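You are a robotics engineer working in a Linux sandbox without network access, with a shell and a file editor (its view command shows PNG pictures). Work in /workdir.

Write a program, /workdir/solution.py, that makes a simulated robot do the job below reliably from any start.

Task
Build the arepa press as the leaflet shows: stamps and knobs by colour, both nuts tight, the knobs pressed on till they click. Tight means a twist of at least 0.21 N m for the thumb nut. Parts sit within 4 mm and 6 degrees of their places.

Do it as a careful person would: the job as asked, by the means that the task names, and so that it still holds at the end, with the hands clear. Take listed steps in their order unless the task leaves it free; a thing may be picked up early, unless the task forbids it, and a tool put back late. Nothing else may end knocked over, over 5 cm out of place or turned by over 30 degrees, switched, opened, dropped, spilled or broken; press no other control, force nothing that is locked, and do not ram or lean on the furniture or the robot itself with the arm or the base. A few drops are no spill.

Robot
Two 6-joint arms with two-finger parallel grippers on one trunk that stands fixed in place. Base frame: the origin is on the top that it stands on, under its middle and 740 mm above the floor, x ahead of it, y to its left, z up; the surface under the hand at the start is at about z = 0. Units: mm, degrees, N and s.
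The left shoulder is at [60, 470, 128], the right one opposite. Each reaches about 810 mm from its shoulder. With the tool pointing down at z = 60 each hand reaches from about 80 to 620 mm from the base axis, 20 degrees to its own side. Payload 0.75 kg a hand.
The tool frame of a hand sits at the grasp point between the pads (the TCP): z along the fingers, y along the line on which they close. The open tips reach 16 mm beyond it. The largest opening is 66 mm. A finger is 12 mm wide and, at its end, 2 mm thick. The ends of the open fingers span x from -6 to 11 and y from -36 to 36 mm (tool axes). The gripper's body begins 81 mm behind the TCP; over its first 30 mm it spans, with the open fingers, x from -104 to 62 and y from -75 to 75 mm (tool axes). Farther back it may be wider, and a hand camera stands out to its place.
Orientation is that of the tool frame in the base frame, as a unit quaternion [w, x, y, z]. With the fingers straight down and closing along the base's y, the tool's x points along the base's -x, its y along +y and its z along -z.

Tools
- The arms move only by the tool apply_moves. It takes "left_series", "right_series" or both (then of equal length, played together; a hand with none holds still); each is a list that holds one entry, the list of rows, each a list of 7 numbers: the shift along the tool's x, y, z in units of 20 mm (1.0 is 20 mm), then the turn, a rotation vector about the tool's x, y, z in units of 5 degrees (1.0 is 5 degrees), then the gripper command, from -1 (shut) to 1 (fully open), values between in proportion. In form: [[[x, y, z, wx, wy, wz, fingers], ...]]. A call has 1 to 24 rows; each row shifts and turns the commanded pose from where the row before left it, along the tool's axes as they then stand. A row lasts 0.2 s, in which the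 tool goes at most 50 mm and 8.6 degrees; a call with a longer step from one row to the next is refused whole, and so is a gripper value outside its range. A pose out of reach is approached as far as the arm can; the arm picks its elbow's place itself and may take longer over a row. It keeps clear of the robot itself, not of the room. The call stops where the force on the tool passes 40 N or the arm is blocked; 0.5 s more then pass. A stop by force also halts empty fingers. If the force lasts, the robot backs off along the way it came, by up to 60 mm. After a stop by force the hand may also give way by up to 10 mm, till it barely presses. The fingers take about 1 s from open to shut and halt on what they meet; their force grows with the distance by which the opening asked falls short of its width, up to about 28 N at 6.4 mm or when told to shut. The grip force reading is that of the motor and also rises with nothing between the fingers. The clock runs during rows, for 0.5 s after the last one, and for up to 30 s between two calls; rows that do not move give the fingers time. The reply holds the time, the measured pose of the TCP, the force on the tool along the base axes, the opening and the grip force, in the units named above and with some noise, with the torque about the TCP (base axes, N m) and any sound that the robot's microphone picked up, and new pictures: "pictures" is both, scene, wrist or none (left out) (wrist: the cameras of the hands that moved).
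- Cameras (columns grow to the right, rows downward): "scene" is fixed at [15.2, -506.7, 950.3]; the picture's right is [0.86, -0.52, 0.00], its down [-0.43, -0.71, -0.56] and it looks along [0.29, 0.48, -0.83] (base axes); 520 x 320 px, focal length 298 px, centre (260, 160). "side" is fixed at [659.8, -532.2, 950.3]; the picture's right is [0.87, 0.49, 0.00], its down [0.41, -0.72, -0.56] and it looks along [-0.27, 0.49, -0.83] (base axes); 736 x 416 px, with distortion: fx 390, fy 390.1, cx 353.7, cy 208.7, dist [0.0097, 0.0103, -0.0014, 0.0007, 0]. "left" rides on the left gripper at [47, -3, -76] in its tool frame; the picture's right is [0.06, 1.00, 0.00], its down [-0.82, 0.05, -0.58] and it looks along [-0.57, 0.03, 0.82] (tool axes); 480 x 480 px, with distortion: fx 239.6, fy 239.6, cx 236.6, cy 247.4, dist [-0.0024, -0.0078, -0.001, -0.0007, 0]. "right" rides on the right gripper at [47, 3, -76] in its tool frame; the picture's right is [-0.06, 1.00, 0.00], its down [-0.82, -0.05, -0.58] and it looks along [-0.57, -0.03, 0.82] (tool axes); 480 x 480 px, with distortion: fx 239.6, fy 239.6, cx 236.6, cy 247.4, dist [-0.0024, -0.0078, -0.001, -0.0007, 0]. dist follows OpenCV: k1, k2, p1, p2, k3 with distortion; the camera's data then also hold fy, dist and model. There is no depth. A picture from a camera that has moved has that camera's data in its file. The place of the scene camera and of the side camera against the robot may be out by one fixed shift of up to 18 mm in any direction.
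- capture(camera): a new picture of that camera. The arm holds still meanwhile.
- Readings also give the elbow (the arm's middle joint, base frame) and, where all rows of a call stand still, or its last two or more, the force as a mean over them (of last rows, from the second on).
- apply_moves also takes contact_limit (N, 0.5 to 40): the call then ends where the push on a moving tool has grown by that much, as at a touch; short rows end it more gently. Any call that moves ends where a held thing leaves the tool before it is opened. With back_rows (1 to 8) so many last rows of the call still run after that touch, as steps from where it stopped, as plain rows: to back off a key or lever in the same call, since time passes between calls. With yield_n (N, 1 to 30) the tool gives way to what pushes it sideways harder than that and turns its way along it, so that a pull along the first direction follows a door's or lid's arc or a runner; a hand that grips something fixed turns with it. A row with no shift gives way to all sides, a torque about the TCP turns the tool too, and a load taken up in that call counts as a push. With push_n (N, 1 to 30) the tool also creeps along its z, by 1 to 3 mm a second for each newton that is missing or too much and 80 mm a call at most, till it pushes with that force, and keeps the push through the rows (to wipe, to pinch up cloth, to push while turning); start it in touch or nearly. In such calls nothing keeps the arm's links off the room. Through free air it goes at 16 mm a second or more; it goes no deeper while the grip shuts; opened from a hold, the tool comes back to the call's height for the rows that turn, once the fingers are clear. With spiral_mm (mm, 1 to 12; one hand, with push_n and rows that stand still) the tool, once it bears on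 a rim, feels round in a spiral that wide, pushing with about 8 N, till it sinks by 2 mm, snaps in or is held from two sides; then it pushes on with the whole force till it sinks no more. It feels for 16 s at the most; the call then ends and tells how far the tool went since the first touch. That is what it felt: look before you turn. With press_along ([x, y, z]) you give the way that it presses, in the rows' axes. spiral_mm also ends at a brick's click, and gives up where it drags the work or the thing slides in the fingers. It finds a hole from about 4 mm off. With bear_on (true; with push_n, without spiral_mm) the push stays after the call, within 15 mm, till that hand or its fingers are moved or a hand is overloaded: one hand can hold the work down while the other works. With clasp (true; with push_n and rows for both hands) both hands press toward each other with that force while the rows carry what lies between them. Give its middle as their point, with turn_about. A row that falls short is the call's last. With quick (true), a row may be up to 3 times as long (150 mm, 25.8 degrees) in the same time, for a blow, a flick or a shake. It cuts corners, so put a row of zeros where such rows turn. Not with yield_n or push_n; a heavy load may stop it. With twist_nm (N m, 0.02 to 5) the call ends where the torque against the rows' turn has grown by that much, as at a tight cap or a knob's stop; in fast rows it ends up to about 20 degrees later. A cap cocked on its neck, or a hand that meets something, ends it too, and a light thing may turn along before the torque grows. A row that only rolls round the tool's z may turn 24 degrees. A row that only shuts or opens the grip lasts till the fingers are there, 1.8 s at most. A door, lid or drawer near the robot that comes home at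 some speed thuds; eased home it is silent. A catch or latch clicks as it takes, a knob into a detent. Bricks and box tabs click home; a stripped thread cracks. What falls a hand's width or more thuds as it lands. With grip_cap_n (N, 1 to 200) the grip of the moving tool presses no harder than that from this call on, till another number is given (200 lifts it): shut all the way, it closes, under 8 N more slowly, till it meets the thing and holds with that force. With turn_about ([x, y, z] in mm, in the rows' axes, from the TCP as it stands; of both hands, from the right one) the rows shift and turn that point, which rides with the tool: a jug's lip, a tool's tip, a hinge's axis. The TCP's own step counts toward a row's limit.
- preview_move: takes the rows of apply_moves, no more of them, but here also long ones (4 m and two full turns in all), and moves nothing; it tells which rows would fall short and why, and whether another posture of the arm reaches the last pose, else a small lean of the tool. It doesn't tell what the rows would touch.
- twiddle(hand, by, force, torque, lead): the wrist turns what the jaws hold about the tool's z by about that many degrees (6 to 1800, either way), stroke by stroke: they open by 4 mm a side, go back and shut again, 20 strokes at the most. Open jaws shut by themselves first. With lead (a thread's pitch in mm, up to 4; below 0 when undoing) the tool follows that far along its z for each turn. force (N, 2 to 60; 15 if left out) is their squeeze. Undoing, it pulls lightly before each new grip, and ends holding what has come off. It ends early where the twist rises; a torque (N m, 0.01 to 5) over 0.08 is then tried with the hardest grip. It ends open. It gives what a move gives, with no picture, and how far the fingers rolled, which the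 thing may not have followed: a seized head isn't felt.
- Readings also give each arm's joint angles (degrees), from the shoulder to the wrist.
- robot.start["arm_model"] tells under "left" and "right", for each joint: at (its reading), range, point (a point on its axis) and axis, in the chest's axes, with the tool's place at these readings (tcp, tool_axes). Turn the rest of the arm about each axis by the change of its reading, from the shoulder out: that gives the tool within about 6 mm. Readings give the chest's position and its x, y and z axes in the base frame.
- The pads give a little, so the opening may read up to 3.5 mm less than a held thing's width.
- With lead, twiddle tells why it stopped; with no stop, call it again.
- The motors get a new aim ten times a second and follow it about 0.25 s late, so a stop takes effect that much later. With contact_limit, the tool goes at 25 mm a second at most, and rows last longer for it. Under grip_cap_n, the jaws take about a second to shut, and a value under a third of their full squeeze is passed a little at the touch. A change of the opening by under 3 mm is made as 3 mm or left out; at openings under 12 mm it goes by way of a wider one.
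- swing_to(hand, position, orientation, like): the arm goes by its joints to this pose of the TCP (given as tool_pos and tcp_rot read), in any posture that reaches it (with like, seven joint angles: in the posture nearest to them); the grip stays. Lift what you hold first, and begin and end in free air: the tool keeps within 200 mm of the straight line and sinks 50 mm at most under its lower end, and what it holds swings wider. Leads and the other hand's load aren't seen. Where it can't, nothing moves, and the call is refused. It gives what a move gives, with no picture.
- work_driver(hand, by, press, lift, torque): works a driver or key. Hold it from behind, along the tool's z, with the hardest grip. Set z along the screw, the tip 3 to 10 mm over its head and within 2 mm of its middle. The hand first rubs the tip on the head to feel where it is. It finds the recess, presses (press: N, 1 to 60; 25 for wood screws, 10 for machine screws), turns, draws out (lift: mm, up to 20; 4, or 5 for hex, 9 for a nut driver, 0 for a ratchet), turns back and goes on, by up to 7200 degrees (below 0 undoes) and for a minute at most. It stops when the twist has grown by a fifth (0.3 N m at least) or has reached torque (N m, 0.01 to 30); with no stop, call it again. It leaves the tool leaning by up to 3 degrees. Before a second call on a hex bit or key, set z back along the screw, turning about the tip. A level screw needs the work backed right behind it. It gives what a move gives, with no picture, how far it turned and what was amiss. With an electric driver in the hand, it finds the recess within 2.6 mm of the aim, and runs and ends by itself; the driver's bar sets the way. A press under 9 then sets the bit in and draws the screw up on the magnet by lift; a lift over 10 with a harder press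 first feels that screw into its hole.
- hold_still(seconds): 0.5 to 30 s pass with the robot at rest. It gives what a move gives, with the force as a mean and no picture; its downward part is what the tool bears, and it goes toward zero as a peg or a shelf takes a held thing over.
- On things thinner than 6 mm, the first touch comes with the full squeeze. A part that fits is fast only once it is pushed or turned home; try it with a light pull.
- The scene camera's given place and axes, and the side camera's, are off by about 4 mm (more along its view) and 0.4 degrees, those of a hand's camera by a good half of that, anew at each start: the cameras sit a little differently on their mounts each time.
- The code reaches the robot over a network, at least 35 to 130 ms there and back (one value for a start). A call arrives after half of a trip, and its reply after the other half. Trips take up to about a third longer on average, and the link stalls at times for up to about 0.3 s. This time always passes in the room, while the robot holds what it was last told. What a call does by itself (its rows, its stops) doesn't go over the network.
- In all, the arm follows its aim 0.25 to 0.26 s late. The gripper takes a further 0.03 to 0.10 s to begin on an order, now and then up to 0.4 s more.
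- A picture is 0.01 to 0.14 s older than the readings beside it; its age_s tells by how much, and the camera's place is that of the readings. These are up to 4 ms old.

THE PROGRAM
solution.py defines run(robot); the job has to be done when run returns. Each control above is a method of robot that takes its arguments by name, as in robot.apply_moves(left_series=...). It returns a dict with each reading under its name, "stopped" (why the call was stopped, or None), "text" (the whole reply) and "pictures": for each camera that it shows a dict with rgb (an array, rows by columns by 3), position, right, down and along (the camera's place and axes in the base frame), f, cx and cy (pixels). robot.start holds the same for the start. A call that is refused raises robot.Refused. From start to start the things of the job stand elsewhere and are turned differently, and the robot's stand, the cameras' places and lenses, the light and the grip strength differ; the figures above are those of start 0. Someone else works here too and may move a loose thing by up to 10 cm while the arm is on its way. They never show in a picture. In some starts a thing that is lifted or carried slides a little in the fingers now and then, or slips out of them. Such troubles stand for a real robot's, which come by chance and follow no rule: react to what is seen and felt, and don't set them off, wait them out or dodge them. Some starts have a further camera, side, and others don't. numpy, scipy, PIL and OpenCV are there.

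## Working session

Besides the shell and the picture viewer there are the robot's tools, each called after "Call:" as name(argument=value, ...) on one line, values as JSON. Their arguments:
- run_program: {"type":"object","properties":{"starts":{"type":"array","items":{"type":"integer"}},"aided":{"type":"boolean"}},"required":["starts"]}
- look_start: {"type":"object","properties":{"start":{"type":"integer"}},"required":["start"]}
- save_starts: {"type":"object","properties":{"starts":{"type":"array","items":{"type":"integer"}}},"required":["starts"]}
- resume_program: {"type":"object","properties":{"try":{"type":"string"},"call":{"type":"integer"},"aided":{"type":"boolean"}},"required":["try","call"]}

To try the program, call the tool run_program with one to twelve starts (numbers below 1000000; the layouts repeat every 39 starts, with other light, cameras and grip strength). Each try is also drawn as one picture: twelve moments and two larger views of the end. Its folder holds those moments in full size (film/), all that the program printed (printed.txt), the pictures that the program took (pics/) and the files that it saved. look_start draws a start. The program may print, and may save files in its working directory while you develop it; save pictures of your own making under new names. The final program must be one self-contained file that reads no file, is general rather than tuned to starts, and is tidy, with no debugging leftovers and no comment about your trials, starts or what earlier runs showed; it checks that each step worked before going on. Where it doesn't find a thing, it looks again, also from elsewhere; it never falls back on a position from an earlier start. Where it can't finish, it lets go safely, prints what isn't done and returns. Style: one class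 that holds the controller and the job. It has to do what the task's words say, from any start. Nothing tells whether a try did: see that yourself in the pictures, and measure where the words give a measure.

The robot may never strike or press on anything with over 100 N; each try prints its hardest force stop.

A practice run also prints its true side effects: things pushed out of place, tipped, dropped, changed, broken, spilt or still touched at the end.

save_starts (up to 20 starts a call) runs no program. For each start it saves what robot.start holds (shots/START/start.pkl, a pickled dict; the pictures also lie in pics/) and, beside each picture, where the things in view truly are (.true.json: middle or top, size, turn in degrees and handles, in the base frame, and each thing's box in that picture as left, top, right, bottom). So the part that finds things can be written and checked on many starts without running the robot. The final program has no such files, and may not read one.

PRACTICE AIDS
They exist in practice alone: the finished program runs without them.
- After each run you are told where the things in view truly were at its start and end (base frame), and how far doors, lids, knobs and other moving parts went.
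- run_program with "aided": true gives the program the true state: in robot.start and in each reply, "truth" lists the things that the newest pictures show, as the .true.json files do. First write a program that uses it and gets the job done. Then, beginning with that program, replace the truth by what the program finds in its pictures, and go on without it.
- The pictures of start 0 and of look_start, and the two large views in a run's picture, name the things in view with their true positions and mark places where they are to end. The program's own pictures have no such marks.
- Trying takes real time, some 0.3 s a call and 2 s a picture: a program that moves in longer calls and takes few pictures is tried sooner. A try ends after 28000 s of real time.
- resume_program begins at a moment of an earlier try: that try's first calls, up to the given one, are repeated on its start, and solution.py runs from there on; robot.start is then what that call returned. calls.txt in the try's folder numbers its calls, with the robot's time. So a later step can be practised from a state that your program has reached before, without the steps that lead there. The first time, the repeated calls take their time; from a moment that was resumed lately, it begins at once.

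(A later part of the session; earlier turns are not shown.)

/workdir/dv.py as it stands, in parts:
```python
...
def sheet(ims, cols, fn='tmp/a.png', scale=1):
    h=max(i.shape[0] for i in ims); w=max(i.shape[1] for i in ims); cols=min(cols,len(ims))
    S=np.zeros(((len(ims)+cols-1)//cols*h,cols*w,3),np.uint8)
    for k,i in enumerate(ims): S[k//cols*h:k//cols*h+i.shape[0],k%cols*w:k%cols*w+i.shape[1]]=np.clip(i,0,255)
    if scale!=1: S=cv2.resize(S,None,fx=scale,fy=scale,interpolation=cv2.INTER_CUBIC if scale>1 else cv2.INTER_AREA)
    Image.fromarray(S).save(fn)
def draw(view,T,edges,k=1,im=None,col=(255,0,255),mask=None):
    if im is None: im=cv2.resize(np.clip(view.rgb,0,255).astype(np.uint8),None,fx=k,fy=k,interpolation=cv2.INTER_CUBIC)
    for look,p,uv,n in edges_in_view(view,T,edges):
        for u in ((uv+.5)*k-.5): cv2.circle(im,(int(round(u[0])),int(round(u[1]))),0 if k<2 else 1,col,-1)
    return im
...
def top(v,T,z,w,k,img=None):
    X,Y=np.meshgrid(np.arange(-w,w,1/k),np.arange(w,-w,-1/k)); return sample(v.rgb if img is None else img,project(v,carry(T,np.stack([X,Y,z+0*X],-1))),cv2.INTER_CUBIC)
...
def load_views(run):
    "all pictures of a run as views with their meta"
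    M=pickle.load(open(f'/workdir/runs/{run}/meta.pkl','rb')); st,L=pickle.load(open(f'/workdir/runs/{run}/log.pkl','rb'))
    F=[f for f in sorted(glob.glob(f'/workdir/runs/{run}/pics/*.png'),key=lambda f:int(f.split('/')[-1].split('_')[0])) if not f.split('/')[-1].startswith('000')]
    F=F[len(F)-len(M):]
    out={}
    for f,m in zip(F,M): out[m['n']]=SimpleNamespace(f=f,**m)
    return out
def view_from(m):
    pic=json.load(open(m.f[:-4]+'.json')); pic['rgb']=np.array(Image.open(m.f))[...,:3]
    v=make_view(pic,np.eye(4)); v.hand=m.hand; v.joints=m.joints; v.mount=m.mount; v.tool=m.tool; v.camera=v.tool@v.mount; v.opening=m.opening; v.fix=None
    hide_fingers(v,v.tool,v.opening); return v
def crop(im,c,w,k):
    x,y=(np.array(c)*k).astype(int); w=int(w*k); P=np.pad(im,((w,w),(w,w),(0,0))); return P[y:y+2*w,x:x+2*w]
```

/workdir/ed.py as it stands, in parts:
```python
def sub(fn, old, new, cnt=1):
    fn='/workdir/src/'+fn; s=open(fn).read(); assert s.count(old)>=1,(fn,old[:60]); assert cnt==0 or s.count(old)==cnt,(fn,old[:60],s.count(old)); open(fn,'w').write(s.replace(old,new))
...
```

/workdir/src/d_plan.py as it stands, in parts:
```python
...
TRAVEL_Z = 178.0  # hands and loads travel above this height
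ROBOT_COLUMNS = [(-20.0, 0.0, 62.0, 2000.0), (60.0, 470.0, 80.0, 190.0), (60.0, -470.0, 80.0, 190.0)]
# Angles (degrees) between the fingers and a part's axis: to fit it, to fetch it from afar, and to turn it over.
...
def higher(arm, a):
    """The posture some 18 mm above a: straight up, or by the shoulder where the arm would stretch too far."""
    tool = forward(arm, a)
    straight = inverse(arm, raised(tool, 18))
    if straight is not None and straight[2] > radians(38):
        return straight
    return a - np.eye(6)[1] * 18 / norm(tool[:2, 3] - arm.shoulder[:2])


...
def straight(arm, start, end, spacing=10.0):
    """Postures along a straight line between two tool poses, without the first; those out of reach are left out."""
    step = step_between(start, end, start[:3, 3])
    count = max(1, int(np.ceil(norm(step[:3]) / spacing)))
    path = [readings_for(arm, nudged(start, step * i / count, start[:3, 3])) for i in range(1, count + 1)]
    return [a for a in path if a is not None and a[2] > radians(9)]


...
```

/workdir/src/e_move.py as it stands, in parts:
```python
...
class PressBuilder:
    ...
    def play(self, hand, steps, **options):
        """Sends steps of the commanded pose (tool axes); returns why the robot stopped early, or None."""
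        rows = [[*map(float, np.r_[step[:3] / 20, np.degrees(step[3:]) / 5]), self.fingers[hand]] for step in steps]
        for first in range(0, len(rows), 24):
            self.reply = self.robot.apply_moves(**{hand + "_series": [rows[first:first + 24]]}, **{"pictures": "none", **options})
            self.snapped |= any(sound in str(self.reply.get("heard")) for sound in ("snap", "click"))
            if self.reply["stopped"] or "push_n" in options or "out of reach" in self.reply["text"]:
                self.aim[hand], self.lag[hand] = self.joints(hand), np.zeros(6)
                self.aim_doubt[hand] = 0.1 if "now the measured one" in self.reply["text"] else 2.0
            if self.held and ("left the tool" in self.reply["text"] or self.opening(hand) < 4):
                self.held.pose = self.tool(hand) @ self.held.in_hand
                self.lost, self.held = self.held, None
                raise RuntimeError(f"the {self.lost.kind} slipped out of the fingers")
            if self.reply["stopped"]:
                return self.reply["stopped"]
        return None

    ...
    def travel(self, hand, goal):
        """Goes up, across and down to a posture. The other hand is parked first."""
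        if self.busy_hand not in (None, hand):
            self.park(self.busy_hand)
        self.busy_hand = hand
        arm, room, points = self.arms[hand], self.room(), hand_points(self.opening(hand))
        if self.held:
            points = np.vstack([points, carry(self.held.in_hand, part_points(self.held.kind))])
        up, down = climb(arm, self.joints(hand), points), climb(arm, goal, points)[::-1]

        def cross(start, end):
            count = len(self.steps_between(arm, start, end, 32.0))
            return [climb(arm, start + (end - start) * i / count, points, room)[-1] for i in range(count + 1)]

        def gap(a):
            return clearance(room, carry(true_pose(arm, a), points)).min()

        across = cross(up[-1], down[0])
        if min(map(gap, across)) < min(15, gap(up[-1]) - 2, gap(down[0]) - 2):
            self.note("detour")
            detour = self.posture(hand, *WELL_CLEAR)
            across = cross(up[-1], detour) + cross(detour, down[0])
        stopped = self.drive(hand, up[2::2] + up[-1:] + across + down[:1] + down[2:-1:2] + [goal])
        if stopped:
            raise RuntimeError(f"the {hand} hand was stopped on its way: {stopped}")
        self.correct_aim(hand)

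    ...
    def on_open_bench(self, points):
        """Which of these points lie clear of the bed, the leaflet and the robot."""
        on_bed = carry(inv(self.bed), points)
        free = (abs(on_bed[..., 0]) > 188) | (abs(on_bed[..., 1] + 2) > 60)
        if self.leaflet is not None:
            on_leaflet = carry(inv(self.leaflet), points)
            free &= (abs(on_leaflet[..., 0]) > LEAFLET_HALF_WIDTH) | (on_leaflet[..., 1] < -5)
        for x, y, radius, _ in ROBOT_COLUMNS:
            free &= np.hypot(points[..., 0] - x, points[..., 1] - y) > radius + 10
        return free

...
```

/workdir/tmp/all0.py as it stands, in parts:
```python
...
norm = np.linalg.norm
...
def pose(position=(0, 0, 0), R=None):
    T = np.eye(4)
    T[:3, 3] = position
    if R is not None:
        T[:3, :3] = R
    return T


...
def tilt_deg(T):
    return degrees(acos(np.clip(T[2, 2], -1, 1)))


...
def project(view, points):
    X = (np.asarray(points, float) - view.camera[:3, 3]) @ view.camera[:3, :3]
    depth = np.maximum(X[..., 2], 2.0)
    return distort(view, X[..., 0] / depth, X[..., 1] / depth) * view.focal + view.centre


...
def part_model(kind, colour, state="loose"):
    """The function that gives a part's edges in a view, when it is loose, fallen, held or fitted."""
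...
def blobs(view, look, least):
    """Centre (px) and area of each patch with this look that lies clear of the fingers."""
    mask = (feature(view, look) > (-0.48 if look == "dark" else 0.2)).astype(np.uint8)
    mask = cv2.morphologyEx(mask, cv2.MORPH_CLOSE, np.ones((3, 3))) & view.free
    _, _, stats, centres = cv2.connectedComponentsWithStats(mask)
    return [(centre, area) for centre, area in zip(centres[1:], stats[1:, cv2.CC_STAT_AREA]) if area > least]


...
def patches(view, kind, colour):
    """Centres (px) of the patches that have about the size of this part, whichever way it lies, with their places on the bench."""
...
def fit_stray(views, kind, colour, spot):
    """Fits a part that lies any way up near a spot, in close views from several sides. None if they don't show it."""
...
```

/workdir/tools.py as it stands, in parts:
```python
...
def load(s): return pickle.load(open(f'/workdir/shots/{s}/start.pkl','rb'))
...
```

```bash
cd /workdir && sed -n 270,510p src/f_job.py; cat src/z_dev.py; cat tmp/dropexp.py; cat ln nt ed.py
```

```text
        """Brings the held part over its place and into it, feeling for the way in where it meets a rim."""
        hand, manner = plan.hand, HANDLING[part.kind]

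        def tool_at(bed, height, aside=0.0):
            return bed @ pose((slot, aside, height), rot_z(radians(plan.leave_yaw))) @ inv(part.in_hand)

        def foot(bed):
            return carry(inv(bed) @ self.tool(hand), part.in_hand[:3, 3]) - (slot, 0, 0)

        lowered = bed_checked = False
        for _ in range(5):
            hover = tool_at(self.bed, manner.entry + manner.hover[1], manner.hover[0])
            if lowered:
                self.glide(hand, raised(self.tool(hand), manner.entry + 15 - foot(self.bed)[2]), pace=15.0)
                self.glide(hand, hover)
            else:
                self.travel(hand, readings_for(self.arms[hand], hover))
            view = self.see(hand)
            bed = self.local_bed(view)
            if bed is None and not bed_checked:
                self.refind_bed(hand)
                lowered, bed_checked = False, True
                continue
            bed = self.bed if bed is None else bed
            lowered = norm(foot(bed)[:2] - (0, manner.hover[0])) < 15
            if not lowered:
                continue
            self.measure_hold(part, view)
            self.show(view, part, bed, slot)
            self.line_up(hand, tool_at(bed, manner.entry), 5.0, part.in_hand[:3, 3], 0.7)
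            self.note("lined", foot(bed))
            self.sink(hand, 16)
            self.note("sunk", foot(bed), self.reply[hand + "_contact_force"])
            if foot(bed)[2] > manner.entry - 4:
                self.push(hand, 9, spiral_mm=4)
                self.note("spiral", foot(bed), self.reply[hand + "_contact_force"])
            if foot(bed)[2] > manner.entry - (5 if part.kind in ("nut", "knob") else 2) or norm(foot(bed)[:2]) > 5.5:
                continue
            if part.kind in ("nut", "knob"):
                return
            for _ in range(4):
                before = foot(bed)[2]
                self.glide(hand, tool_at(bed, max(manner.seat - 4, before - 45)), pace=7.0)
                self.note("down", foot(bed), self.reply[hand + "_contact_force"])
                if part.kind == "ring" or foot(bed)[2] > max(manner.seat + 3, before - 35):
                    self.wiggle(hand, tool_at(bed, max(manner.seat - 6, foot(bed)[2] - 10)), 3.0)
                    self.note("wiggled", foot(bed), self.reply[hand + "_contact_force"])
                if foot(bed)[2] < manner.seat + 3:
                    return
        raise RuntimeError(f"the {part.kind} would not go in")

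    def measure_nut(self, nut, views):
        """Updates where a nut sits on its post; False if it isn't seen there. Its height shows only in views from two sides."""
        model, doubt = part_model("nut", None, "fitted"), 3.0 if len(views) > 1 else 0.5
        found = scan_pose(views, nut.pose, model, [(0, 6, 17), (1, 6, 17), (2, 2 * doubt, 9)], nut.pose[:3, 3])
        fit = fit_pose(views, nut.pose, model, spread_of((4, 4, doubt), 0.3), (2.5, 2, 1.5), start=found)
        self.note("nut", fit.count, fit.support, carry(inv(self.bed), fit.pose[:3, 3]))
        if fit.count < 40 or fit.support < (0.25 if len(views) > 1 else 0.4):
            return False
        nut.pose = pose(fit.pose[:3, 3])
        return True

    def stroke(self, hand, nut, way):
        """Grips the nut afresh and turns it, on (way 1) or off (-1), as far as the wrist goes. True if it ends tight."""
        arm = self.arms[hand]
        end = way * (min(arm.high[5], -arm.low[5]) - radians(9))
        self.roll(hand, -end)
        if not self.measure_nut(nut, [self.see(hand)]):
            raise RuntimeError("the nut was lost from sight")
        grip = screwing_pose(arm, nut.pose[:3, 3], -end)
        mark = carry(grip, ROLL_PINCH)
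        miss = carry(self.tool(hand), ROLL_PINCH) - mark
        self.note("stroke miss", miss)
        if norm(miss[:2]) > 1.3 or abs(miss[2]) > 2.0:
            self.glide(hand, raised(self.tool(hand), 17 - miss[2]))
            self.line_up(hand, grip, 17.0, ROLL_PINCH, 0.9)
            self.sink(hand, carry(self.tool(hand), ROLL_PINCH)[2] - mark[2])
            self.note("stroke lined", carry(self.tool(hand), ROLL_PINCH) - mark)
        self.set_fingers(hand, 0)
        tight, start = False, self.joints(hand)[5]
        if self.holds(hand, nut):
            if way < 0:
                self.roll(hand, end, 12.0, -THREAD_PITCH)
            elif self.roll(hand, end, 9.0, THREAD_PITCH + 1, twist_nm=0.25):
                tight = self.tighten(hand, nut, end + radians(3))
        nut.pose = raised(nut.pose, (start - self.joints(hand)[5]) / (2 * pi) * THREAD_PITCH)
        self.note("stroke", degrees(self.joints(hand)[5] - start), self.opening(hand), tight)
        self.set_fingers(hand, HANDLING["nut"].opening - 4)
        return tight

    def tighten(self, hand, nut, end):
        """Turns on in small steps till the twist has read tight twice running; False if the nut turns freely."""
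        twists = [0.0]
        while min(twists[-2:]) < TIGHT_READING:
            if len(twists) > 14 or self.aim[hand][5] > end or not self.holds(hand, nut):
                return False
            self.roll(hand, self.aim[hand][5] + radians(3))
            twists.append(-self.tool(hand)[:3, 2] @ self.reply[hand + "_wrist_torque"])
            self.note("twist", twists[-1], degrees(self.joints(hand)[5]))
        return True

    def screw_on(self, hand, nut):
        """Runs a nut that has been put on its post down the thread, till it is tight on the bridge. None if it isn't seen there."""
        arm, seat = self.arms[hand], HANDLING["nut"].seat
        nut.pose = raised(self.place_of("nut", nut.slot), np.clip(nut.pose[2, 3] - seat, 0, THREAD_LENGTH))
        for roll, height in ((self.joints(hand)[5], 18), (0.0, 40), (2.0, 40), (-2.0, 40)):
            self.glide(hand, backed_off(screwing_pose(arm, nut.pose[:3, 3], self.joints(hand)[5]), height))
            self.roll(hand, roll)
            if self.measure_nut(nut, [self.see(hand)]):
                break
        else:
            return None
        for _ in range(24):
            if self.stroke(hand, nut, 1):
                views = [self.see(hand)]
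                self.roll(hand, self.aim[hand][5] - np.sign(self.aim[hand][5]) * radians(150))
                if self.measure_nut(nut, views + [self.see(hand)]) and nut.pose[2, 3] < seat + 3.5:
                    self.glide(hand, backed_off(self.tool(hand)))
                    return True
                while seat + 3.5 < nut.pose[2, 3] < seat + THREAD_LENGTH + 1:
                    self.stroke(hand, nut, -1)
                    nut.pose = raised(nut.pose, 0.1)
        raise RuntimeError("the nut would not screw on")

    def press_on(self, hand):
        """Presses the held knob home, harder each time, till it is heard to click."""
        for force in (18, 25, 30, 30):
            if not self.snapped:
                self.push(hand, force, 8)
                self.note("pressed", self.tool(hand)[2, 3], self.reply[hand + "_contact_force"])
        if not self.snapped:
            raise RuntimeError("the knob would not click")

    def is_home(self, hand, part):
        """Checks by eye, in doubt from a second side too, that the part sits in its place. None if it isn't seen there at all."""
        views = [self.see(hand)]
        for second_look in (False, True):
            part.pose = self.place_of(part.kind, part.slot)
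            fit = self.measure_fitted(part, views)
            off = carry(inv(part.pose), fit.pose[:3, 3])
            self.note("home", fit.count, fit.support, off, tilt_deg(fit.pose))
            self.show(views[-1], part, self.bed, part.slot, fit.pose)
            aside, above = (3.2, 0.2 + 0.6 * second_look) if part.kind == "ring" else (5.0, 3.5 + 1.5 * second_look)
            if fit.support > 0.45 and norm(off[:2]) < aside and off[2] < above:
                return True
            if not second_look:
                height = max(125.0, part.pose[2, 3] + 100)
                view = self.look_at(hand, part.pose[:3, 3], turn_deg=35.0 * SIDE[hand], height=height, least_lean=30)
                views += [view] if view else []
        part.pose = fit.pose
        return False if fit.support > 0.4 else None

    def choose(self, kind, colour, slot):
        """The loose part that is next for this place, and the plan to carry it; None if there is none that can be taken."""
        def order(part):
            return part.aim != slot, abs(carry(inv(self.bed), part.pose[:3, 3])[0] - 4 * slot)

        for part in sorted([part for part in self.stock(kind, colour) if part.slot is None], key=order):
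            plan = self.plan(part, slot)
            if plan:
                part.aim = slot
                return part, plan
        return None

    def bring(self, kind, colour, slot):
        """Moves a part of this kind one stage on. Returns the part once it has been left in its place."""
        choice = self.choose(kind, colour, slot)
        if choice is None:
            self.search(kind, colour, next((part for part in self.stock(kind, colour) if part.slot is None), None))
            return None
        part, plan = choice
        self.note("PLAN", kind, colour, slot, part.pose[:3, 3], round(tilt_deg(part.pose)), plan.hand, plan.lean, round(plan.cost, 1), plan.final)
        if not self.take(part, plan):
            return None
        if not plan.final:
            self.set_down(part, plan)
            return None
        self.snapped = False
        self.insert(part, plan, slot)
        if kind == "knob":
            self.press_on(plan.hand)
        part.slot, part.pose = slot, raised(self.place_of(kind, slot), THREAD_LENGTH * (kind == "nut"))
        self.let_go(plan.hand, HANDLING[kind].opening, 15.0 if kind == "nut" else 62.0)
        return part

    def finish(self, part):
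        """Tightens a nut, or checks another part. If that fails, the part counts as loose again."""
        done = self.screw_on(self.busy_hand, part) if part.kind == "nut" else self.is_home(self.busy_hand, part)
        if not done:
            part.slot = None
        if done is None:
            self.search(part.kind, part.colour, part)
        return done

    def free_hand(self):
        """After a mishap: puts down what the busy hand still holds, and opens it."""
        hand, part = self.busy_hand, self.held
        if part:
            lean = degrees(atan2(part.in_hand[2, 0], -part.in_hand[2, 2]))
            places = [part.pose] * bool(self.on_open_bench(part.pose[:3, 3])) + [pose(spot) for spot in self.relay_spots(part, hand, hand)]
            for where in places:
                for _, yaw in self.grips(part, where, [(hand, lean)]).values():
                    return self.set_down(part, SimpleNamespace(hand=hand, where=where, leave_yaw=yaw))
            raise RuntimeError(f"no place was found to put the {part.kind} down")
        if hand and self.fingers[hand] == -1:
            self.let_go(hand, self.opening(hand) + 14, 20.0)

    def fit_part(self, kind, colour, slot):
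        for _ in range(ROUNDS):
            try:
                self.free_hand()
                if self.lost:
                    part, self.lost = self.lost, None
                    self.search(kind, colour, part)
                placed = [part for part in self.stock(kind, colour) if part.slot == slot]
                part = placed[0] if placed else self.bring(kind, colour, slot)
                if part and self.finish(part):
                    return
            except RuntimeError as trouble:
                self.note("TROUBLE", trouble)
        raise RuntimeError(f"the {kind} could not be fitted")

    def build(self):
        self.survey()
        for step in STEPS:
            self.fit_part(*step)


ROUNDS = 10  # stages of carrying and fresh tries that one part may take
RELAY_COST = 4.0
THREAD_PITCH, THREAD_LENGTH = 1.25, 7.5
TIGHT_READING = 0.38  # N m: the 0.21 asked for, the wrist's own friction, and a margin
STEPS = ([("ring", None, x) for x in POCKET_X] + [("stamp", colour, x) for colour, x in zip(COLOURS, POCKET_X)]
         + [("sleeve", None, x) for x in POST_X] + [("bridge", None, 0.0)] + [("nut", None, x) for x in POST_X]
         + [("knob", colour, x) for colour, x in zip(COLOURS, POCKET_X)])

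import pickle, os, sys, traceback, time, copy
np.set_printoptions(suppress=True,precision=1,linewidth=250)
class Proxy:
    def __init__(s,r): s.r=r; s.start=r.start; s.Refused=r.Refused; s.log=[]; s.n=0; s.truth={}
    def __getattr__(s,k):
        def f(**a):
            o=getattr(s.r,k)(**a); s.n+=1
            s.log.append((k,a,{x:y for x,y in o.items() if x!='pictures'}))
            if o.get('truth'): s.truth=o['truth']
            extra=[l[:200] for l in o['text'].split('\n') if l and not l.startswith(('left_','right_','chest','time','left joints','right joints','picture','truth','stops so far')) and '.png' not in l]
            if extra: print('   !!',s.n,k,*extra,file=NOTES,flush=True)
            return o
        return f
class Dev(PressBuilder):
    def note(s,*a): print('  ',s.robot.n,*[round(float(x),2) if isinstance(x,(float,np.floating)) else x for x in a],file=NOTES,flush=True)
    def show(s,view,part,bed,slot,T=None):
        if T is None: T=view.tool@part.in_hand if part is s.held else part.pose
        B=[t for t in s.robot.truth if 'bed' in t['name']]
        if B:
            B=pose(B[0]['centre'],rot_z(radians(B[0]['yaw'])))@pose((0,2,-52)); c=carry(inv(bed)@T,(0,0,BODIES[part.kind][-1][:,2].max()/2))
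            for t in s.robot.truth:
                p=carry(inv(B),t['centre'])
                if part.kind in t['name'] and norm((p-c)[:2])<30: s.note('    est',c-(slot,0,0),'true',p-(slot,0,0),'tilt',t['tilt'],round(t['yaw']-degrees(heading(B))) if part.kind=='bridge' else '')
    def see(s,hand):
        v=super().see(hand); v.n=s.robot.n
        META.append(dict(n=v.n,tag=sys._getframe(1).f_code.co_name,hand=hand,joints=v.joints,tool=v.tool,mount=v.mount,opening=v.opening,bed=s.bed,truth=s.robot.truth,step=STEP,
             parts=copy.deepcopy(s.parts),held=[i for i,p in enumerate(s.parts) if p is s.held])); return v
    def save(s,i):
        d={k:v for k,v in vars(s).items() if k not in('robot','reply')}; d['step']=i; d['n']=s.robot.n
        pickle.dump(d,open(f'state{i:02d}.pkl','wb')); s.note('STATE',i,'t',s.reply['time_s'],'real',round(time.time()-T0))
def run(robot):
    global NOTES,META,STEP,T0; NOTES=open('notes.txt','w'); META=[]; STEP=-1; T0=time.time(); P=Proxy(robot)
    try:
        if RESUME:
            d=pickle.load(open(RESUME,'rb')); b=Dev.__new__(Dev); b.robot=P; b.reply=robot.start; first=d.pop('step'); P.n=d.pop('n'); b.snapped=False; b.lost=None; b.tours={h:1 for h in HANDS}; vars(b).update(d)
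            for p in b.parts: p.aim=getattr(p,'aim',None)
        else:
            b=Dev(P); b.survey(); first=0
            b.note('found',len(b.parts),b.leaflet is not None,np.abs(b.arms['left'].misses).mean())
        for STEP in range(first,LAST):
            b.save(STEP)
            if STEP not in SKIP: b.fit_part(*STEPS[STEP])
        b.save(LAST); AFTER(b); print('all steps done')
    except Exception: traceback.print_exc(file=NOTES); print('failed in step',STEP,repr(sys.exc_info()[1])); NOTES.flush()
    pickle.dump((robot.start,P.log),open('log.pkl','wb')); pickle.dump(META,open('meta.pkl','wb'))
RESUME=None; LAST=17; SKIP=()
def AFTER(b): b.park(b.busy_hand)

def AFTER(b):
    import random
    global STEP
    rnd=random.Random(int(b.bed[0,3]*10))
    K=lambda k:[p for p in b.parts if p.kind==k]
    todo=K('stamp')[:2]+K('sleeve')+K('nut')+K('knob')[1:]+K('ring')[:1]+K('bridge')
    for k,part in enumerate(todo):
      STEP=100+k; kind,col=part.kind,part.colour
      if not any(p is part for p in b.parts): continue
      try:
        takes=b.grips(part,part.pose,itertools.product(HANDS,LEANS+FAR_LEANS))
        if not takes: b.note('RESULT no take',part.kind); continue
        hand,lean=min(takes,key=takes.get); plan=SimpleNamespace(hand=hand,lean=lean,take_yaw=takes[hand,lean][1])
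        b.note('FIRST',part.kind,part.colour,part.pose[:3,3],hand,lean)
        if not b.take(part,plan): b.note('RESULT first take failed',kind); continue
        b.glide(hand,raised(b.tool(hand),70))
        if kind=='nut':
            T=b.tool(hand); goal=readings_for(b.arms[hand],nudged(T,np.r_[0,0,0,T[:3,1]*radians(rnd.choice([35,50]))],T[:3,3]))
            if reach_cost(b.arms[hand],goal)<np.inf: b.drive(hand,[goal])
        part.pose=b.tool(hand)@part.in_hand; b.note('RELEASE',part.pose[:3,3])
        b.held=None; b.lost=part; b.set_fingers(hand,66)
      except RuntimeError as e: b.note('TROUBLE',e)
      old=[p for p in b.parts if p is not part]; t0=b.reply['time_s']; story=[]
      for r in range(6):
        try:
            b.free_hand()
            if b.lost: p,b.lost=b.lost,None; b.search(kind,col,p)
            new=[p for p in b.stock(kind,col) if not any(p is o for o in old)]
            if not new: story.append('notfound'); break
            p=new[0]; story.append(round(tilt_deg(p.pose)))
            if not has_fallen(p):
                v=b.look_at(b.nearest_hand(p.pose[:3,3]),p.pose[:3,3])
                if v and not b.refind(p,v): story.append('unseen'); b.search(kind,col,p); continue
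                break
            plan=b.plan_turning(p,b.nearest_hand(p.pose[:3,3]))
            if not plan: story.append('noplan'); break
            b.note('PLAN',p.pose[:3,3],plan.hand,plan.lean,plan.take_yaw,plan.cost,plan.where[:3,3],tilt_deg(plan.where))
            if b.take(p,plan): b.set_down(p,plan)
            else: story.append('missed')
        except RuntimeError as e: b.note('TROUBLE',e); story.append('trouble')
      tr=[(t['tilt'],t['centre']) for t in b.robot.truth if kind in t['name'] and (col or '') in t['name'] and (not new or norm(t['centre'][:2]-new[0].pose[:2,3])<40)]
      b.note('RESULT',kind,col,story,tr,round(b.reply['time_s']-t0))
    b.park(b.busy_hand)
#!/bin/bash
# ln RUN from to
awk -v a=$2 -v b=$3 '{n=($1=="!!")?$2:$1} n+0>=a && n+0<=b' /workdir/runs/$1/notes.txt | grep -v -e line_up ${4:+-e "$4"} | sed 's/  */ /g; s/apply_moves //; s/; the commanded pose is now the measured one//' | cut -c1-${W:-150}
#!/bin/bash
# nt RUN_start from_state to_state [extra grep -v patterns]
d=$1; a=$2; b=$3; shift 3
sed -n "/STATE $a t/,/STATE $b t/p" /workdir/runs/$d/notes.txt | grep -v -e line_up -e "before grip" "${@/#/-e}" | sed 's/  */ /g; s/apply_moves //; s/; the commanded pose is now the measured one//' | cut -c1-${W:-260}
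def sub(fn, old, new, cnt=1):
    fn='/workdir/src/'+fn; s=open(fn).read(); assert s.count(old)>=1,(fn,old[:60]); assert cnt==0 or s.count(old)==cnt,(fn,old[:60],s.count(old)); open(fn,'w').write(s.replace(old,new))
def between(fn, start, end, new):
    fn='/workdir/src/'+fn; s=open(fn).read(); i=s.index(start); j=s.index(end,i) if end else len(s); open(fn,'w').write(s[:i]+new+s[j:])
```

```bash
cd /workdir && cat g1.py && python g1.py 2>&1 | cut -c1-220 | head -60; ls shots | wc -l; ls runs | tail -8; cat dv.py
```

```text
from dv import *
ok=[];seen=set()
for d in sorted(glob.glob('runs/02[01]_*')+glob.glob('runs/018_*')):
    st,L=pickle.load(open(d+'/log.pkl','rb')); arms={h:make_arm(st['arm_model'][h],np.array([0,0,128.])) for h in HANDS}
    for n,(k,a,o) in enumerate(L,1):
        h='left' if 'left_series' in a else 'right'; arm=arms[h]; j=(np.radians(np.array(o[h+"_joint angles"])[JOINTS])-arm.zero)*arm.sign
        T,P,_=chain(arm,j); w=P[3]; H=carry(T,hand_points(40)); r=norm(H[:,:2]-arm.shoulder[:2],axis=1)
        row=(round(norm(w[:2]-arm.shoulder[:2])),round(w[2]),round(r.min()),round(H[r.argmin(),2]))
        if "robot's body" in o['text'] or 'out of reach' in o['text'] or (o['stopped'] and 'force' in o['stopped']):
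            key=(d,n//12)
            if key not in seen and (d,n//12-1) not in seen and (d,n//12-2) not in seen and '018' not in d: print(d[-11:],n,h,np.degrees(j).round(),row,T[:3,3].round(),'body' if 'body' in o['text'] else (o['stopped'] or [l for l in o['text'].split('\n') if 'reach' in l][0][60:])[:90])
            seen.add(key)
        else: ok.append((*row,round(degrees(j[2])),round(degrees(j[1]))))
ok=np.array(ok); print(ok[np.argsort(ok[:,0])][:400:40].tolist()); print(ok[:,4].max())
021_start30 103 right [ 34. -85.  89.   5. 125.  52.] (324, 411, 170, 257) [ 215. -346.  257.] ow 22 (row 22: joint 5 at its end (1 is at the shoulder); short by 14.0 mm and 7.0 degrees
021_start30 138 left [ 54. -76. 135. -40.  69. 153.] (228, 167, 114, 110) [241. 514.  33.] body
021_start32 97 right [126. -82. 136. -39.  73. 147.] (217, 185, 104, 131) [  82. -295.   51.] body
021_start32 373 left [-73. -70.  79.  -7. 125.   5.] (400, 368, 244, 216) [117. 214. 226.] w 24 (row 24: joint 5 at its end (1 is at the shoulder); short by 6.0 mm and 2.0 degrees)
021_start33 90 right [ 72. -77.  87. -18. 125.  58.] (366, 372, 204, 246) [ 175. -271.  240.] ow 23 (row 23: joint 5 at its end (1 is at the shoulder); short by 6.0 mm and 6.0 degrees)
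021_start33 144 left [-65. -54.  45.  10.  94. -77.] (477, 420, 404, 333) [297.  36. 223.] w 6 (row 6: the arm would meet the other arm; short by 11.0 mm and 4.0 degrees)
021_start33 188 right [ 68. -48.  70.  -1. 125.  -0.] (482, 249, 297, 136) [ 182. -179.  139.] ow 1 (row 1: joint 5 at its end (1 is at the shoulder); short by 19.0 mm and 0.0 degrees)
021_start33 286 right [ 25. -91. 139.  13.  49.  51.] (197, 212, 104, 102) [ 205. -367.   16.] stopped in row 7 (right hand): the force on the tool passed its limit at 41 N (the reading
021_start33 567 right [ 12. -48.  50.  16. 126.  26.] (503, 347, 358, 187) [ 423. -347.  194.] ow 9 (row 9: joint 5 at its end (1 is at the shoulder); short by 6.0 mm and 0.0 degrees)
021_start33 620 left [-103.  -74.   77.   15.   80.  -55.] (385, 403, 319, 323) [ 18.  61. 211.] body
021_start33 693 left [-76. -51.  61.  -6. 125.  -2.] (488, 313, 328, 165) [129. 130. 173.] w 7 (row 7: joint 5 at its end (1 is at the shoulder); short by 11.0 mm and 0.0 degrees)
021_start33 741 right [ 68. -83.  92.  10.  53. -39.] (333, 387, 285, 383) [194. -62. 213.] ow 23 (row 23: the arm would meet the other arm; short by 15.0 mm and 3.0 degrees)
021_start33 803 right [ 74. -79.  88.  -2.  51.  -1.] (354, 383, 305, 378) [187. -33. 211.] ow 12 (row 12: the arm would meet the other arm; short by 23.0 mm and 5.0 degrees)
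021_start34 330 left [-55. -55.  57.  22. 125.   1.] (473, 374, 341, 209) [313. 213. 225.] w 4 (row 4: joint 5 at its end (1 is at the shoulder); short by 6.0 mm and 3.0 degrees)
021_start35 110 left [-23. -79.  84. -16. 125.  30.] (358, 402, 215, 258) [256. 340. 256.] w 23 (row 23: joint 5 at its end (1 is at the shoulder); short by 4.0 mm and 3.0 degrees)
021_start35 334 right [ 73. -85. 138. -39.  62. -36.] (206, 192, 110, 124) [ 212. -359.   35.] body
021_start36 103 right [   4.  -79.  137.   37.   67. -151.] (215, 174, 101, 111) [ 184. -348.   31.] body
021_start36 224 left [-61. -79.  86.  16. 125. -26.] (358, 391, 210, 253) [209. 297. 250.] w 23 (row 23: joint 5 at its end (1 is at the shoulder); short by 7.0 mm and 4.0 degrees)
[[48, 458, 4, 445, 113, -138], [145, 278, 96, 279, 140, -114], [161, 371, 97, 246, 123, -117], [166, 374, 75, 287, 121, -116], [170, 492, 86, 375, 97, -113], [172, 309, 108, 185, 131, -111], [175, 224, 113, 123, 142, -98
142
40
020_start28
020_start29
021_start30
021_start32
021_start33
021_start34
021_start35
021_start36
"offline helpers"
import pickle, sys, time, glob
from PIL import Image
import os; _F=f'/workdir/tmp/all{os.getpid()%4}.py'; _S=''.join(open(f).read() for f in sorted(glob.glob('/workdir/src/[a-f]_*.py'))); open(_F,'w').write(_S); exec(compile(_S,_F,'exec'))
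np.set_printoptions(suppress=True,precision=2,linewidth=200)
def sheet(ims, cols, fn='tmp/a.png', scale=1):
    h=max(i.shape[0] for i in ims); w=max(i.shape[1] for i in ims); cols=min(cols,len(ims))
    S=np.zeros(((len(ims)+cols-1)//cols*h,cols*w,3),np.uint8)
    for k,i in enumerate(ims): S[k//cols*h:k//cols*h+i.shape[0],k%cols*w:k%cols*w+i.shape[1]]=np.clip(i,0,255)
    if scale!=1: S=cv2.resize(S,None,fx=scale,fy=scale,interpolation=cv2.INTER_CUBIC if scale>1 else cv2.INTER_AREA)
    Image.fromarray(S).save(fn)
def draw(view,T,edges,k=1,im=None,col=(255,0,255),mask=None):
    if im is None: im=cv2.resize(np.clip(view.rgb,0,255).astype(np.uint8),None,fx=k,fy=k,interpolation=cv2.INTER_CUBIC)
    for look,p,uv,n in edges_in_view(view,T,edges):
        for u in ((uv+.5)*k-.5): cv2.circle(im,(int(round(u[0])),int(round(u[1]))),0 if k<2 else 1,col,-1)
    return im
def mount_shift(st,h):
    v=make_view(st['pictures'][h],read_pose(st,h)); v.camera=v.mount
    f=fit_pose([v],np.eye(4),lambda *_:finger_edges(st[h+'_opening']),spread_of(2.5,.01),(14,9,6,4,2),v.mount[:3,3])
    return inv(f.pose),f.support
def view_of(S,o,h):
    v=make_view(o['pictures'][h],read_pose(o,h)); v.mount=S.shift[h]@v.mount; v.hand=h; v.joints=read_joints(S.arms[h],o,h)
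    v.tool=true_pose(S.arms[h],v.joints); v.camera=v.tool@v.mount; v.opening=o[h+'_opening']; hide_fingers(v,v.tool,v.opening); v.fix=None; return v
def setup(st,L,verbose=False):
    S=SimpleNamespace(arms={h:make_arm(st['arm_model'][h],np.array([0,0,128.])) for h in('left','right')},shift={},st=st,L=L)
    for h in S.arms:
        S.shift[h],sup=mount_shift(st,h)
        if verbose: print('mount',S.shift[h][:3,3],round(sup,2),end=' ')
    S.V=V=[view_of(S,o,h) for h,T,tag,o in L if tag=='survey']
    for v in V:
        find_bed(v)
    n0=sum(v.fix is not None for v in V)
    for it in range(2):
        S.bed=calibrate(S.arms,[v.fix for v in V if v.fix])
        for v in V: v.tool=true_pose(S.arms[v.hand],v.joints); v.camera=v.tool@v.mount
        if it==0:
            for v in V: v.fix=None; fit_bed(v,S.bed,spread_of(3,.6),7)
    if verbose: print(n0,' '.join(f'{v.bed_fit.count}:{v.bed_fit.support*100:.0f}' for v in V))
    return S
def truth_in(S):
    "true things in my frame"
    tr=S.st['truth'][0]; B=pose(tr['centre'],rot_z(radians(tr['yaw'])))@pose((0,2,-52)); D=S.bed@inv(B)
    return [(t['name'],carry(D,t['centre']),t) for t in S.st['truth']]
def top(v,T,z,w,k,img=None):
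    X,Y=np.meshgrid(np.arange(-w,w,1/k),np.arange(w,-w,-1/k)); return sample(v.rgb if img is None else img,project(v,carry(T,np.stack([X,Y,z+0*X],-1))),cv2.INTER_CUBIC)
def survey_of(s):
    st,L=pickle.load(open(f'runs/007_start{s}/log.pkl','rb')); return setup(st,L)
import json
def load_views(run):
    "all pictures of a run as views with their meta"
    M=pickle.load(open(f'/workdir/runs/{run}/meta.pkl','rb')); st,L=pickle.load(open(f'/workdir/runs/{run}/log.pkl','rb'))
    F=[f for f in sorted(glob.glob(f'/workdir/runs/{run}/pics/*.png'),key=lambda f:int(f.split('/')[-1].split('_')[0])) if not f.split('/')[-1].startswith('000')]
    F=F[len(F)-len(M):]
    out={}
    for f,m in zip(F,M): out[m['n']]=SimpleNamespace(f=f,**m)
    return out
def view_from(m):
    pic=json.load(open(m.f[:-4]+'.json')); pic['rgb']=np.array(Image.open(m.f))[...,:3]
    v=make_view(pic,np.eye(4)); v.hand=m.hand; v.joints=m.joints; v.mount=m.mount; v.tool=m.tool; v.camera=v.tool@v.mount; v.opening=m.opening; v.fix=None
    hide_fingers(v,v.tool,v.opening); return v
def crop(im,c,w,k):
    x,y=(np.array(c)*k).astype(int); w=int(w*k); P=np.pad(im,((w,w),(w,w),(0,0))); return P[y:y+2*w,x:x+2*w]
```

```bash
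cd /workdir && W=200 ./ln 021_start33 85 150 close_in | head -40; python - <<'E'
import pickle
st,L=pickle.load(open('runs/021_start33/log.pkl','rb'))
for n in list(range(132,146))+list(range(736,743)):
    k,a,o=L[n-1]; print(n,[x for x in a if 'series' in x],len(list(a.values())[0][0]),o['left_tool_pos'],o['right_tool_pos'],o['stopped'])
E
```

```text
 85 refind [ 2.1 -3.4 -0.7] 130 0.82
 88 gripped 8.5 31.9
 !! 90 right hand out of reach, approached as far as the arm can: row 23 (row 23: joint 5 at its end (1 is at the shoulder); short by 6.0 mm and 6.0 degrees)
 !! 91 right hand out of reach, approached as far as the arm can: row 1 (row 1: joint 5 at its end (1 is at the shoulder); short by 6.0 mm and 5.0 degrees)
 92 hold 19 0.74 [ 0.2 -0.6 -0. 0.4 0. 0.2]
 !! 98 right hand out of reach, approached as far as the arm can: row 3 (row 3: joint 5 at its end (1 is at the shoulder); short by 10.0 mm and 0.0 degrees)
 99 refind [1.1 4.7 1.6] 55 0.95
 99 RESULT stamp yellow [101, 0] [(0, [154.0, -230.0, 56.0])] 57
 99 FIRST stamp red [107.5 230.2 0. ] left 0
 !! 100 right hand out of reach, approached as far as the arm can: row 1 (row 1: joint 5 at its end (1 is at the shoulder); short by 19.0 mm and 0.0 degrees)
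 102 refind [ 0.9 -0.1 0.6] 53 0.92
 104 refind [-0.3 -0.1 0.3] 64 0.94
 107 gripped 8.8 32.1
 109 RELEASE [114.1 236. 93.4]
 !! 110 heard: thud
 119 inspect stamp red [178. 253.7 18. ] 3
 !! 144 left hand out of reach, approached as far as the arm can: row 6 (row 6: the arm would meet the other arm; short by 11.0 mm and 4.0 degrees)
 !! 146 left hand out of reach, approached as far as the arm can: row 3 (row 3: the arm would meet the other arm; short by 2.0 mm and 4.0 degrees)
 !! 148 left hand out of reach, approached as far as the arm can: row 3 (row 3: the arm would meet the other arm; short by 3.0 mm and 7.0 degrees)
132 ['left_series'] 10 [483.7, 334.0, 244.5] [181.4, -178.5, 137.2] None
133 ['left_series'] 1 [483.7, 334.0, 244.5] [181.4, -178.5, 137.2] None
134 ['left_series'] 10 [349.0, 311.8, 280.2] [181.4, -178.5, 137.2] None
135 ['left_series'] 1 [349.0, 311.8, 280.2] [181.4, -178.5, 137.2] None
136 ['left_series'] 12 [183.0, 351.7, 292.9] [181.4, -178.5, 137.2] None
137 ['left_series'] 1 [183.0, 351.7, 292.9] [181.4, -178.5, 137.2] None
138 ['left_series'] 15 [76.1, 253.0, 278.0] [181.4, -178.5, 137.2] None
139 ['left_series'] 1 [76.1, 253.0, 278.0] [181.4, -178.5, 137.2] None
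140 ['left_series'] 11 [164.9, 138.4, 258.0] [181.4, -178.5, 137.3] None
141 ['left_series'] 1 [164.9, 138.4, 258.0] [181.4, -178.5, 137.3] None
142 ['left_series'] 11 [305.4, 109.2, 236.0] [181.5, -178.5, 137.3] None
143 ['left_series'] 1 [305.4, 109.2, 236.0] [181.5, -178.5, 137.3] None
144 ['left_series'] 12 [297.2, 36.2, 223.4] [181.4, -178.5, 137.3] None
145 ['left_series'] 1 [297.0, 35.8, 223.5] [181.5, -178.5, 137.3] None
736 ['right_series'] 1 [128.6, 130.4, 174.9] [291.2, -400.6, 77.5] None
737 ['right_series'] 7 [128.6, 130.4, 174.9] [303.5, -420.8, 44.7] None
738 ['right_series'] 5 [128.6, 130.4, 174.9] [309.6, -430.7, 26.3] None
739 ['right_series'] 2 [128.6, 130.4, 174.9] [309.8, -431.2, 25.8] None
740 ['right_series'] 3 [128.6, 130.4, 174.9] [308.7, -432.2, 45.4] None
741 ['right_series'] 24 [128.6, 130.4, 174.9] [193.2, -62.0, 212.8] None
742 ['right_series'] 8 [128.6, 130.4, 174.9] [193.1, -61.7, 212.9] None
```

```bash
cd /workdir && python - <<'E'
import pickle
st,L=pickle.load(open('runs/021_start33/log.pkl','rb'))
for n in [90,91,97,98,99,100,101,144,146]:
    k,a,o=L[n-1]; h='left' if 'left_series' in a else 'right'
    print(n,h,len(list(a.values())[0][0]),round(o['time_s']-L[n-2][2]['time_s'],1),o[h+'_tool_pos'],o[h+'_joint angles'],o['stopped'],[l for l in o['text'].split('\n') if 'reach' in l])
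print([[round(x,2) for x in r] for r in L[99][1]['right_series'][0][:4]])
E
```

```text
90 right 24 5.2 [175.5, -271.1, 239.7] [72.4, 2.1, 0.0, 98.2, -17.8, 125.3, 58.1] None ['right hand out of reach, approached as far as the arm can: row 23 (row 23: joint 5 at its end (1 is at the shoulder); short by 6.0 mm and 6.0 degrees)']
91 right 15 0.8 [174.9, -270.6, 238.9] [72.4, 2.3, 0.0, 98.1, -17.4, 125.3, 56.3] None ['right hand out of reach, approached as far as the arm can: row 1 (row 1: joint 5 at its end (1 is at the shoulder); short by 6.0 mm and 5.0 degrees)']
97 right 5 1.5 [180.7, -179.0, 99.8] [68.0, 32.9, 0.0, 84.0, -1.0, 119.1, -0.1] None []
98 right 19 1.2 [181.3, -178.4, 134.7] [67.9, 31.0, 0.0, 80.9, -0.8, 125.3, -0.1] None ['right hand out of reach, approached as far as the arm can: row 3 (row 3: joint 5 at its end (1 is at the shoulder); short by 10.0 mm and 0.0 degrees)']
99 right 1 0.8 [181.3, -178.4, 135.0] [67.9, 30.9, 0.0, 80.9, -0.8, 125.3, -0.1] None []
100 right 22 1.0 [181.4, -178.6, 137.0] [67.9, 30.5, 0.0, 80.9, -0.9, 125.3, -0.1] None ['right hand out of reach, approached as far as the arm can: row 1 (row 1: joint 5 at its end (1 is at the shoulder); short by 19.0 mm and 0.0 degrees)']
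101 left 17 4.0 [93.3, 219.3, 206.3] [77.9, -21.6, 0.0, 116.2, 5.8, 83.1, -0.4] None []
144 left 12 1.8 [297.2, 36.2, 223.4] [65.3, 25.0, 0.0, 56.4, -9.8, 94.0, 76.7] None ['left hand out of reach, approached as far as the arm can: row 6 (row 6: the arm would meet the other arm; short by 11.0 mm and 4.0 degrees)']
146 left 21 1.2 [298.0, 34.0, 224.0] [65.4, 25.2, 0.0, 56.0, -10.0, 93.7, 76.5] None ['left hand out of reach, approached as far as the arm can: row 3 (row 3: the arm would meet the other arm; short by 2.0 mm and 4.0 degrees)']
[[0.86, -0.03, -0.59, 0.02, -0.08, 0.0, 0.09], [0.89, -0.03, -0.55, 0.02, -0.08, 0.0, 0.09], [0.74, -0.01, -0.5, -0.0, 0.0, 0.0, 0.09], [0.77, -0.01, -0.47, -0.0, 0.0, 0.0, 0.09]]
```

```bash
cd /workdir && python - <<'E'
from ed import *
sub('e_move.py','''            if self.reply["stopped"] or "push_n" in options or "out of reach" in self.reply["text"]:
''','''            stopped = self.reply["stopped"] or ("out of reach" if "out of reach" in self.reply["text"] else None)
            if stopped or "push_n" in options:
''')
sub('e_move.py','''            if self.reply["stopped"]:
                return self.reply["stopped"]
''','''            if stopped:
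                return stopped
''')
sub('d_plan.py','''or by the shoulder where the arm would stretch too far."""''','''or by the shoulder where the arm would stretch or the wrist bend too far."""''')
sub('d_plan.py','''straight[2] > radians(38):''','''straight[2] > radians(38) and straight[4] < arm.high[4] - radians(8):''')
sub('d_plan.py','''ROBOT_COLUMNS = [(-20.0, 0.0, 62.0, 2000.0), (60.0, 470.0, 80.0, 190.0), (60.0, -470.0, 80.0, 190.0)]''',
'''# The trunk and the shoulders, as far as a hand has to keep off them: x, y, radius and top.
ROBOT_COLUMNS = [(-20.0, 0.0, 62.0, 2000.0), (60.0, 470.0, 116.0, 190.0), (60.0, -470.0, 116.0, 190.0)]''')
sub('e_move.py','''points[..., 1] - y) > radius + 10''','''points[..., 1] - y) > min(radius + 10, 90)''')
E
W=200 ./ln 021_start32 196 240 close_in | head; W=200 ./ln 021_start34 90 130 close_in | head; cat > h1.py <<'E'
from dv import *
run,kind,col=sys.argv[1:4]; col=None if col=='-' else col; ns=list(map(int,sys.argv[4].split(','))); spot=np.array(list(map(float,sys.argv[5].split(','))))
M=load_views(run); V=[view_from(M[n]) for n in ns]
print([(t['name'],t['centre'],t['tilt'],t['yaw']) for t in M[ns[0]].truth if kind in t['name'] and (col or '') in t['name']])
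for v in V: print([(c.round(),p.round()) for c,p in patches(v,kind,col)],[(c.round(),a) for c,a in blobs(v,col or 'dark',40) if norm(c-project(v,spot))<60])
fit=fit_stray(V,kind,col,spot)
ims=[]
if fit: print(fit.count,fit.support,fit.pose[:3,3],tilt_deg(fit.pose))
for v in V:
    im=draw(v,fit.pose,part_model(kind,col,'fallen')(v,fit.pose),3) if fit else draw(v,np.eye(4),[],3)
    ims.append(crop(im,project(v,spot),75,3))
sheet(ims,3)
E
python - <<'E'
import pickle
for r,a,b in(('021_start32',200,214),('021_start33',108,120),('021_start34',90,104)):
    print(r,[(m['n'],m['tag']) for m in pickle.load(open(f'/workdir/runs/{r}/meta.pkl','rb')) if a<=m['n']<=b])
E
```

```text
 197 refind [ 0.1 0.2 -0.1] 63 0.94
 200 gripped 8.9 26.5
 202 RELEASE [ 90.6 231.1 90.2]
 !! 203 heard: thud
 212 inspect stamp red [168.4 252.3 18. ] 3
 221 inspect stamp red [-316.2 240.7 18. ] 3
 221 detour
 235 inspect stamp red [-157.6 507.9 18. ] 3
 90 gripped 8.8 27.0
 92 RELEASE [273.2 245.7 87.8]
 !! 93 heard: thud
 102 inspect stamp red [320.2 298.6 18. ] 3
 111 inspect stamp red [-54.4 244.1 18. ] 3
 118 inspect stamp red [-62.9 90.1 18. ] 3
 118 detour
021_start32 [(205, 'look_at'), (207, 'look_at'), (209, 'look_at'), (212, 'look_at'), (214, 'look_at')]
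021_start33 [(112, 'look_at'), (114, 'look_at'), (116, 'look_at'), (119, 'look_at')]
021_start34 [(95, 'look_at'), (97, 'look_at'), (99, 'look_at'), (102, 'look_at'), (104, 'look_at')]
```

```bash
cd /workdir && python h1.py 021_start32 stamp red 207,209,212 168.4,252.3,18; cp tmp/a.png tmp/b.png; python h1.py 021_start34 stamp red 97,99,102 320.2,298.6,18; python -c "
from dv import *
sheet([np.array(Image.open('tmp/b.png')),np.array(Image.open('tmp/a.png'))],1)"
```

```text
[('red dough stamp', [206.0, 260.0, 15.0], 102, 104.0)]
[(array([235., 128.]), array([167., 253.,  18.]))] [(array([235., 128.]), np.int32(3285))]
[(array([229., 124.]), array([165., 250.,  18.]))] [(array([229., 124.]), np.int32(3818))]
[(array([236., 130.]), array([165., 250.,  18.])), (array([ 21., 197.]), array([-108.,  247.,   18.]))] [(array([236., 130.]), np.int32(3019))]
[('red dough stamp', [347.0, 327.0, 15.0], 102, -21.0)]
[(array([237., 125.]), array([319., 299.,  18.]))] [(array([237., 125.]), np.int32(3273))]
[(array([233., 124.]), array([320., 295.,  18.]))] [(array([233., 124.]), np.int32(3675))]
[(array([237., 129.]), array([319., 294.,  18.]))] [(array([237., 129.]), np.int32(2965))]
```

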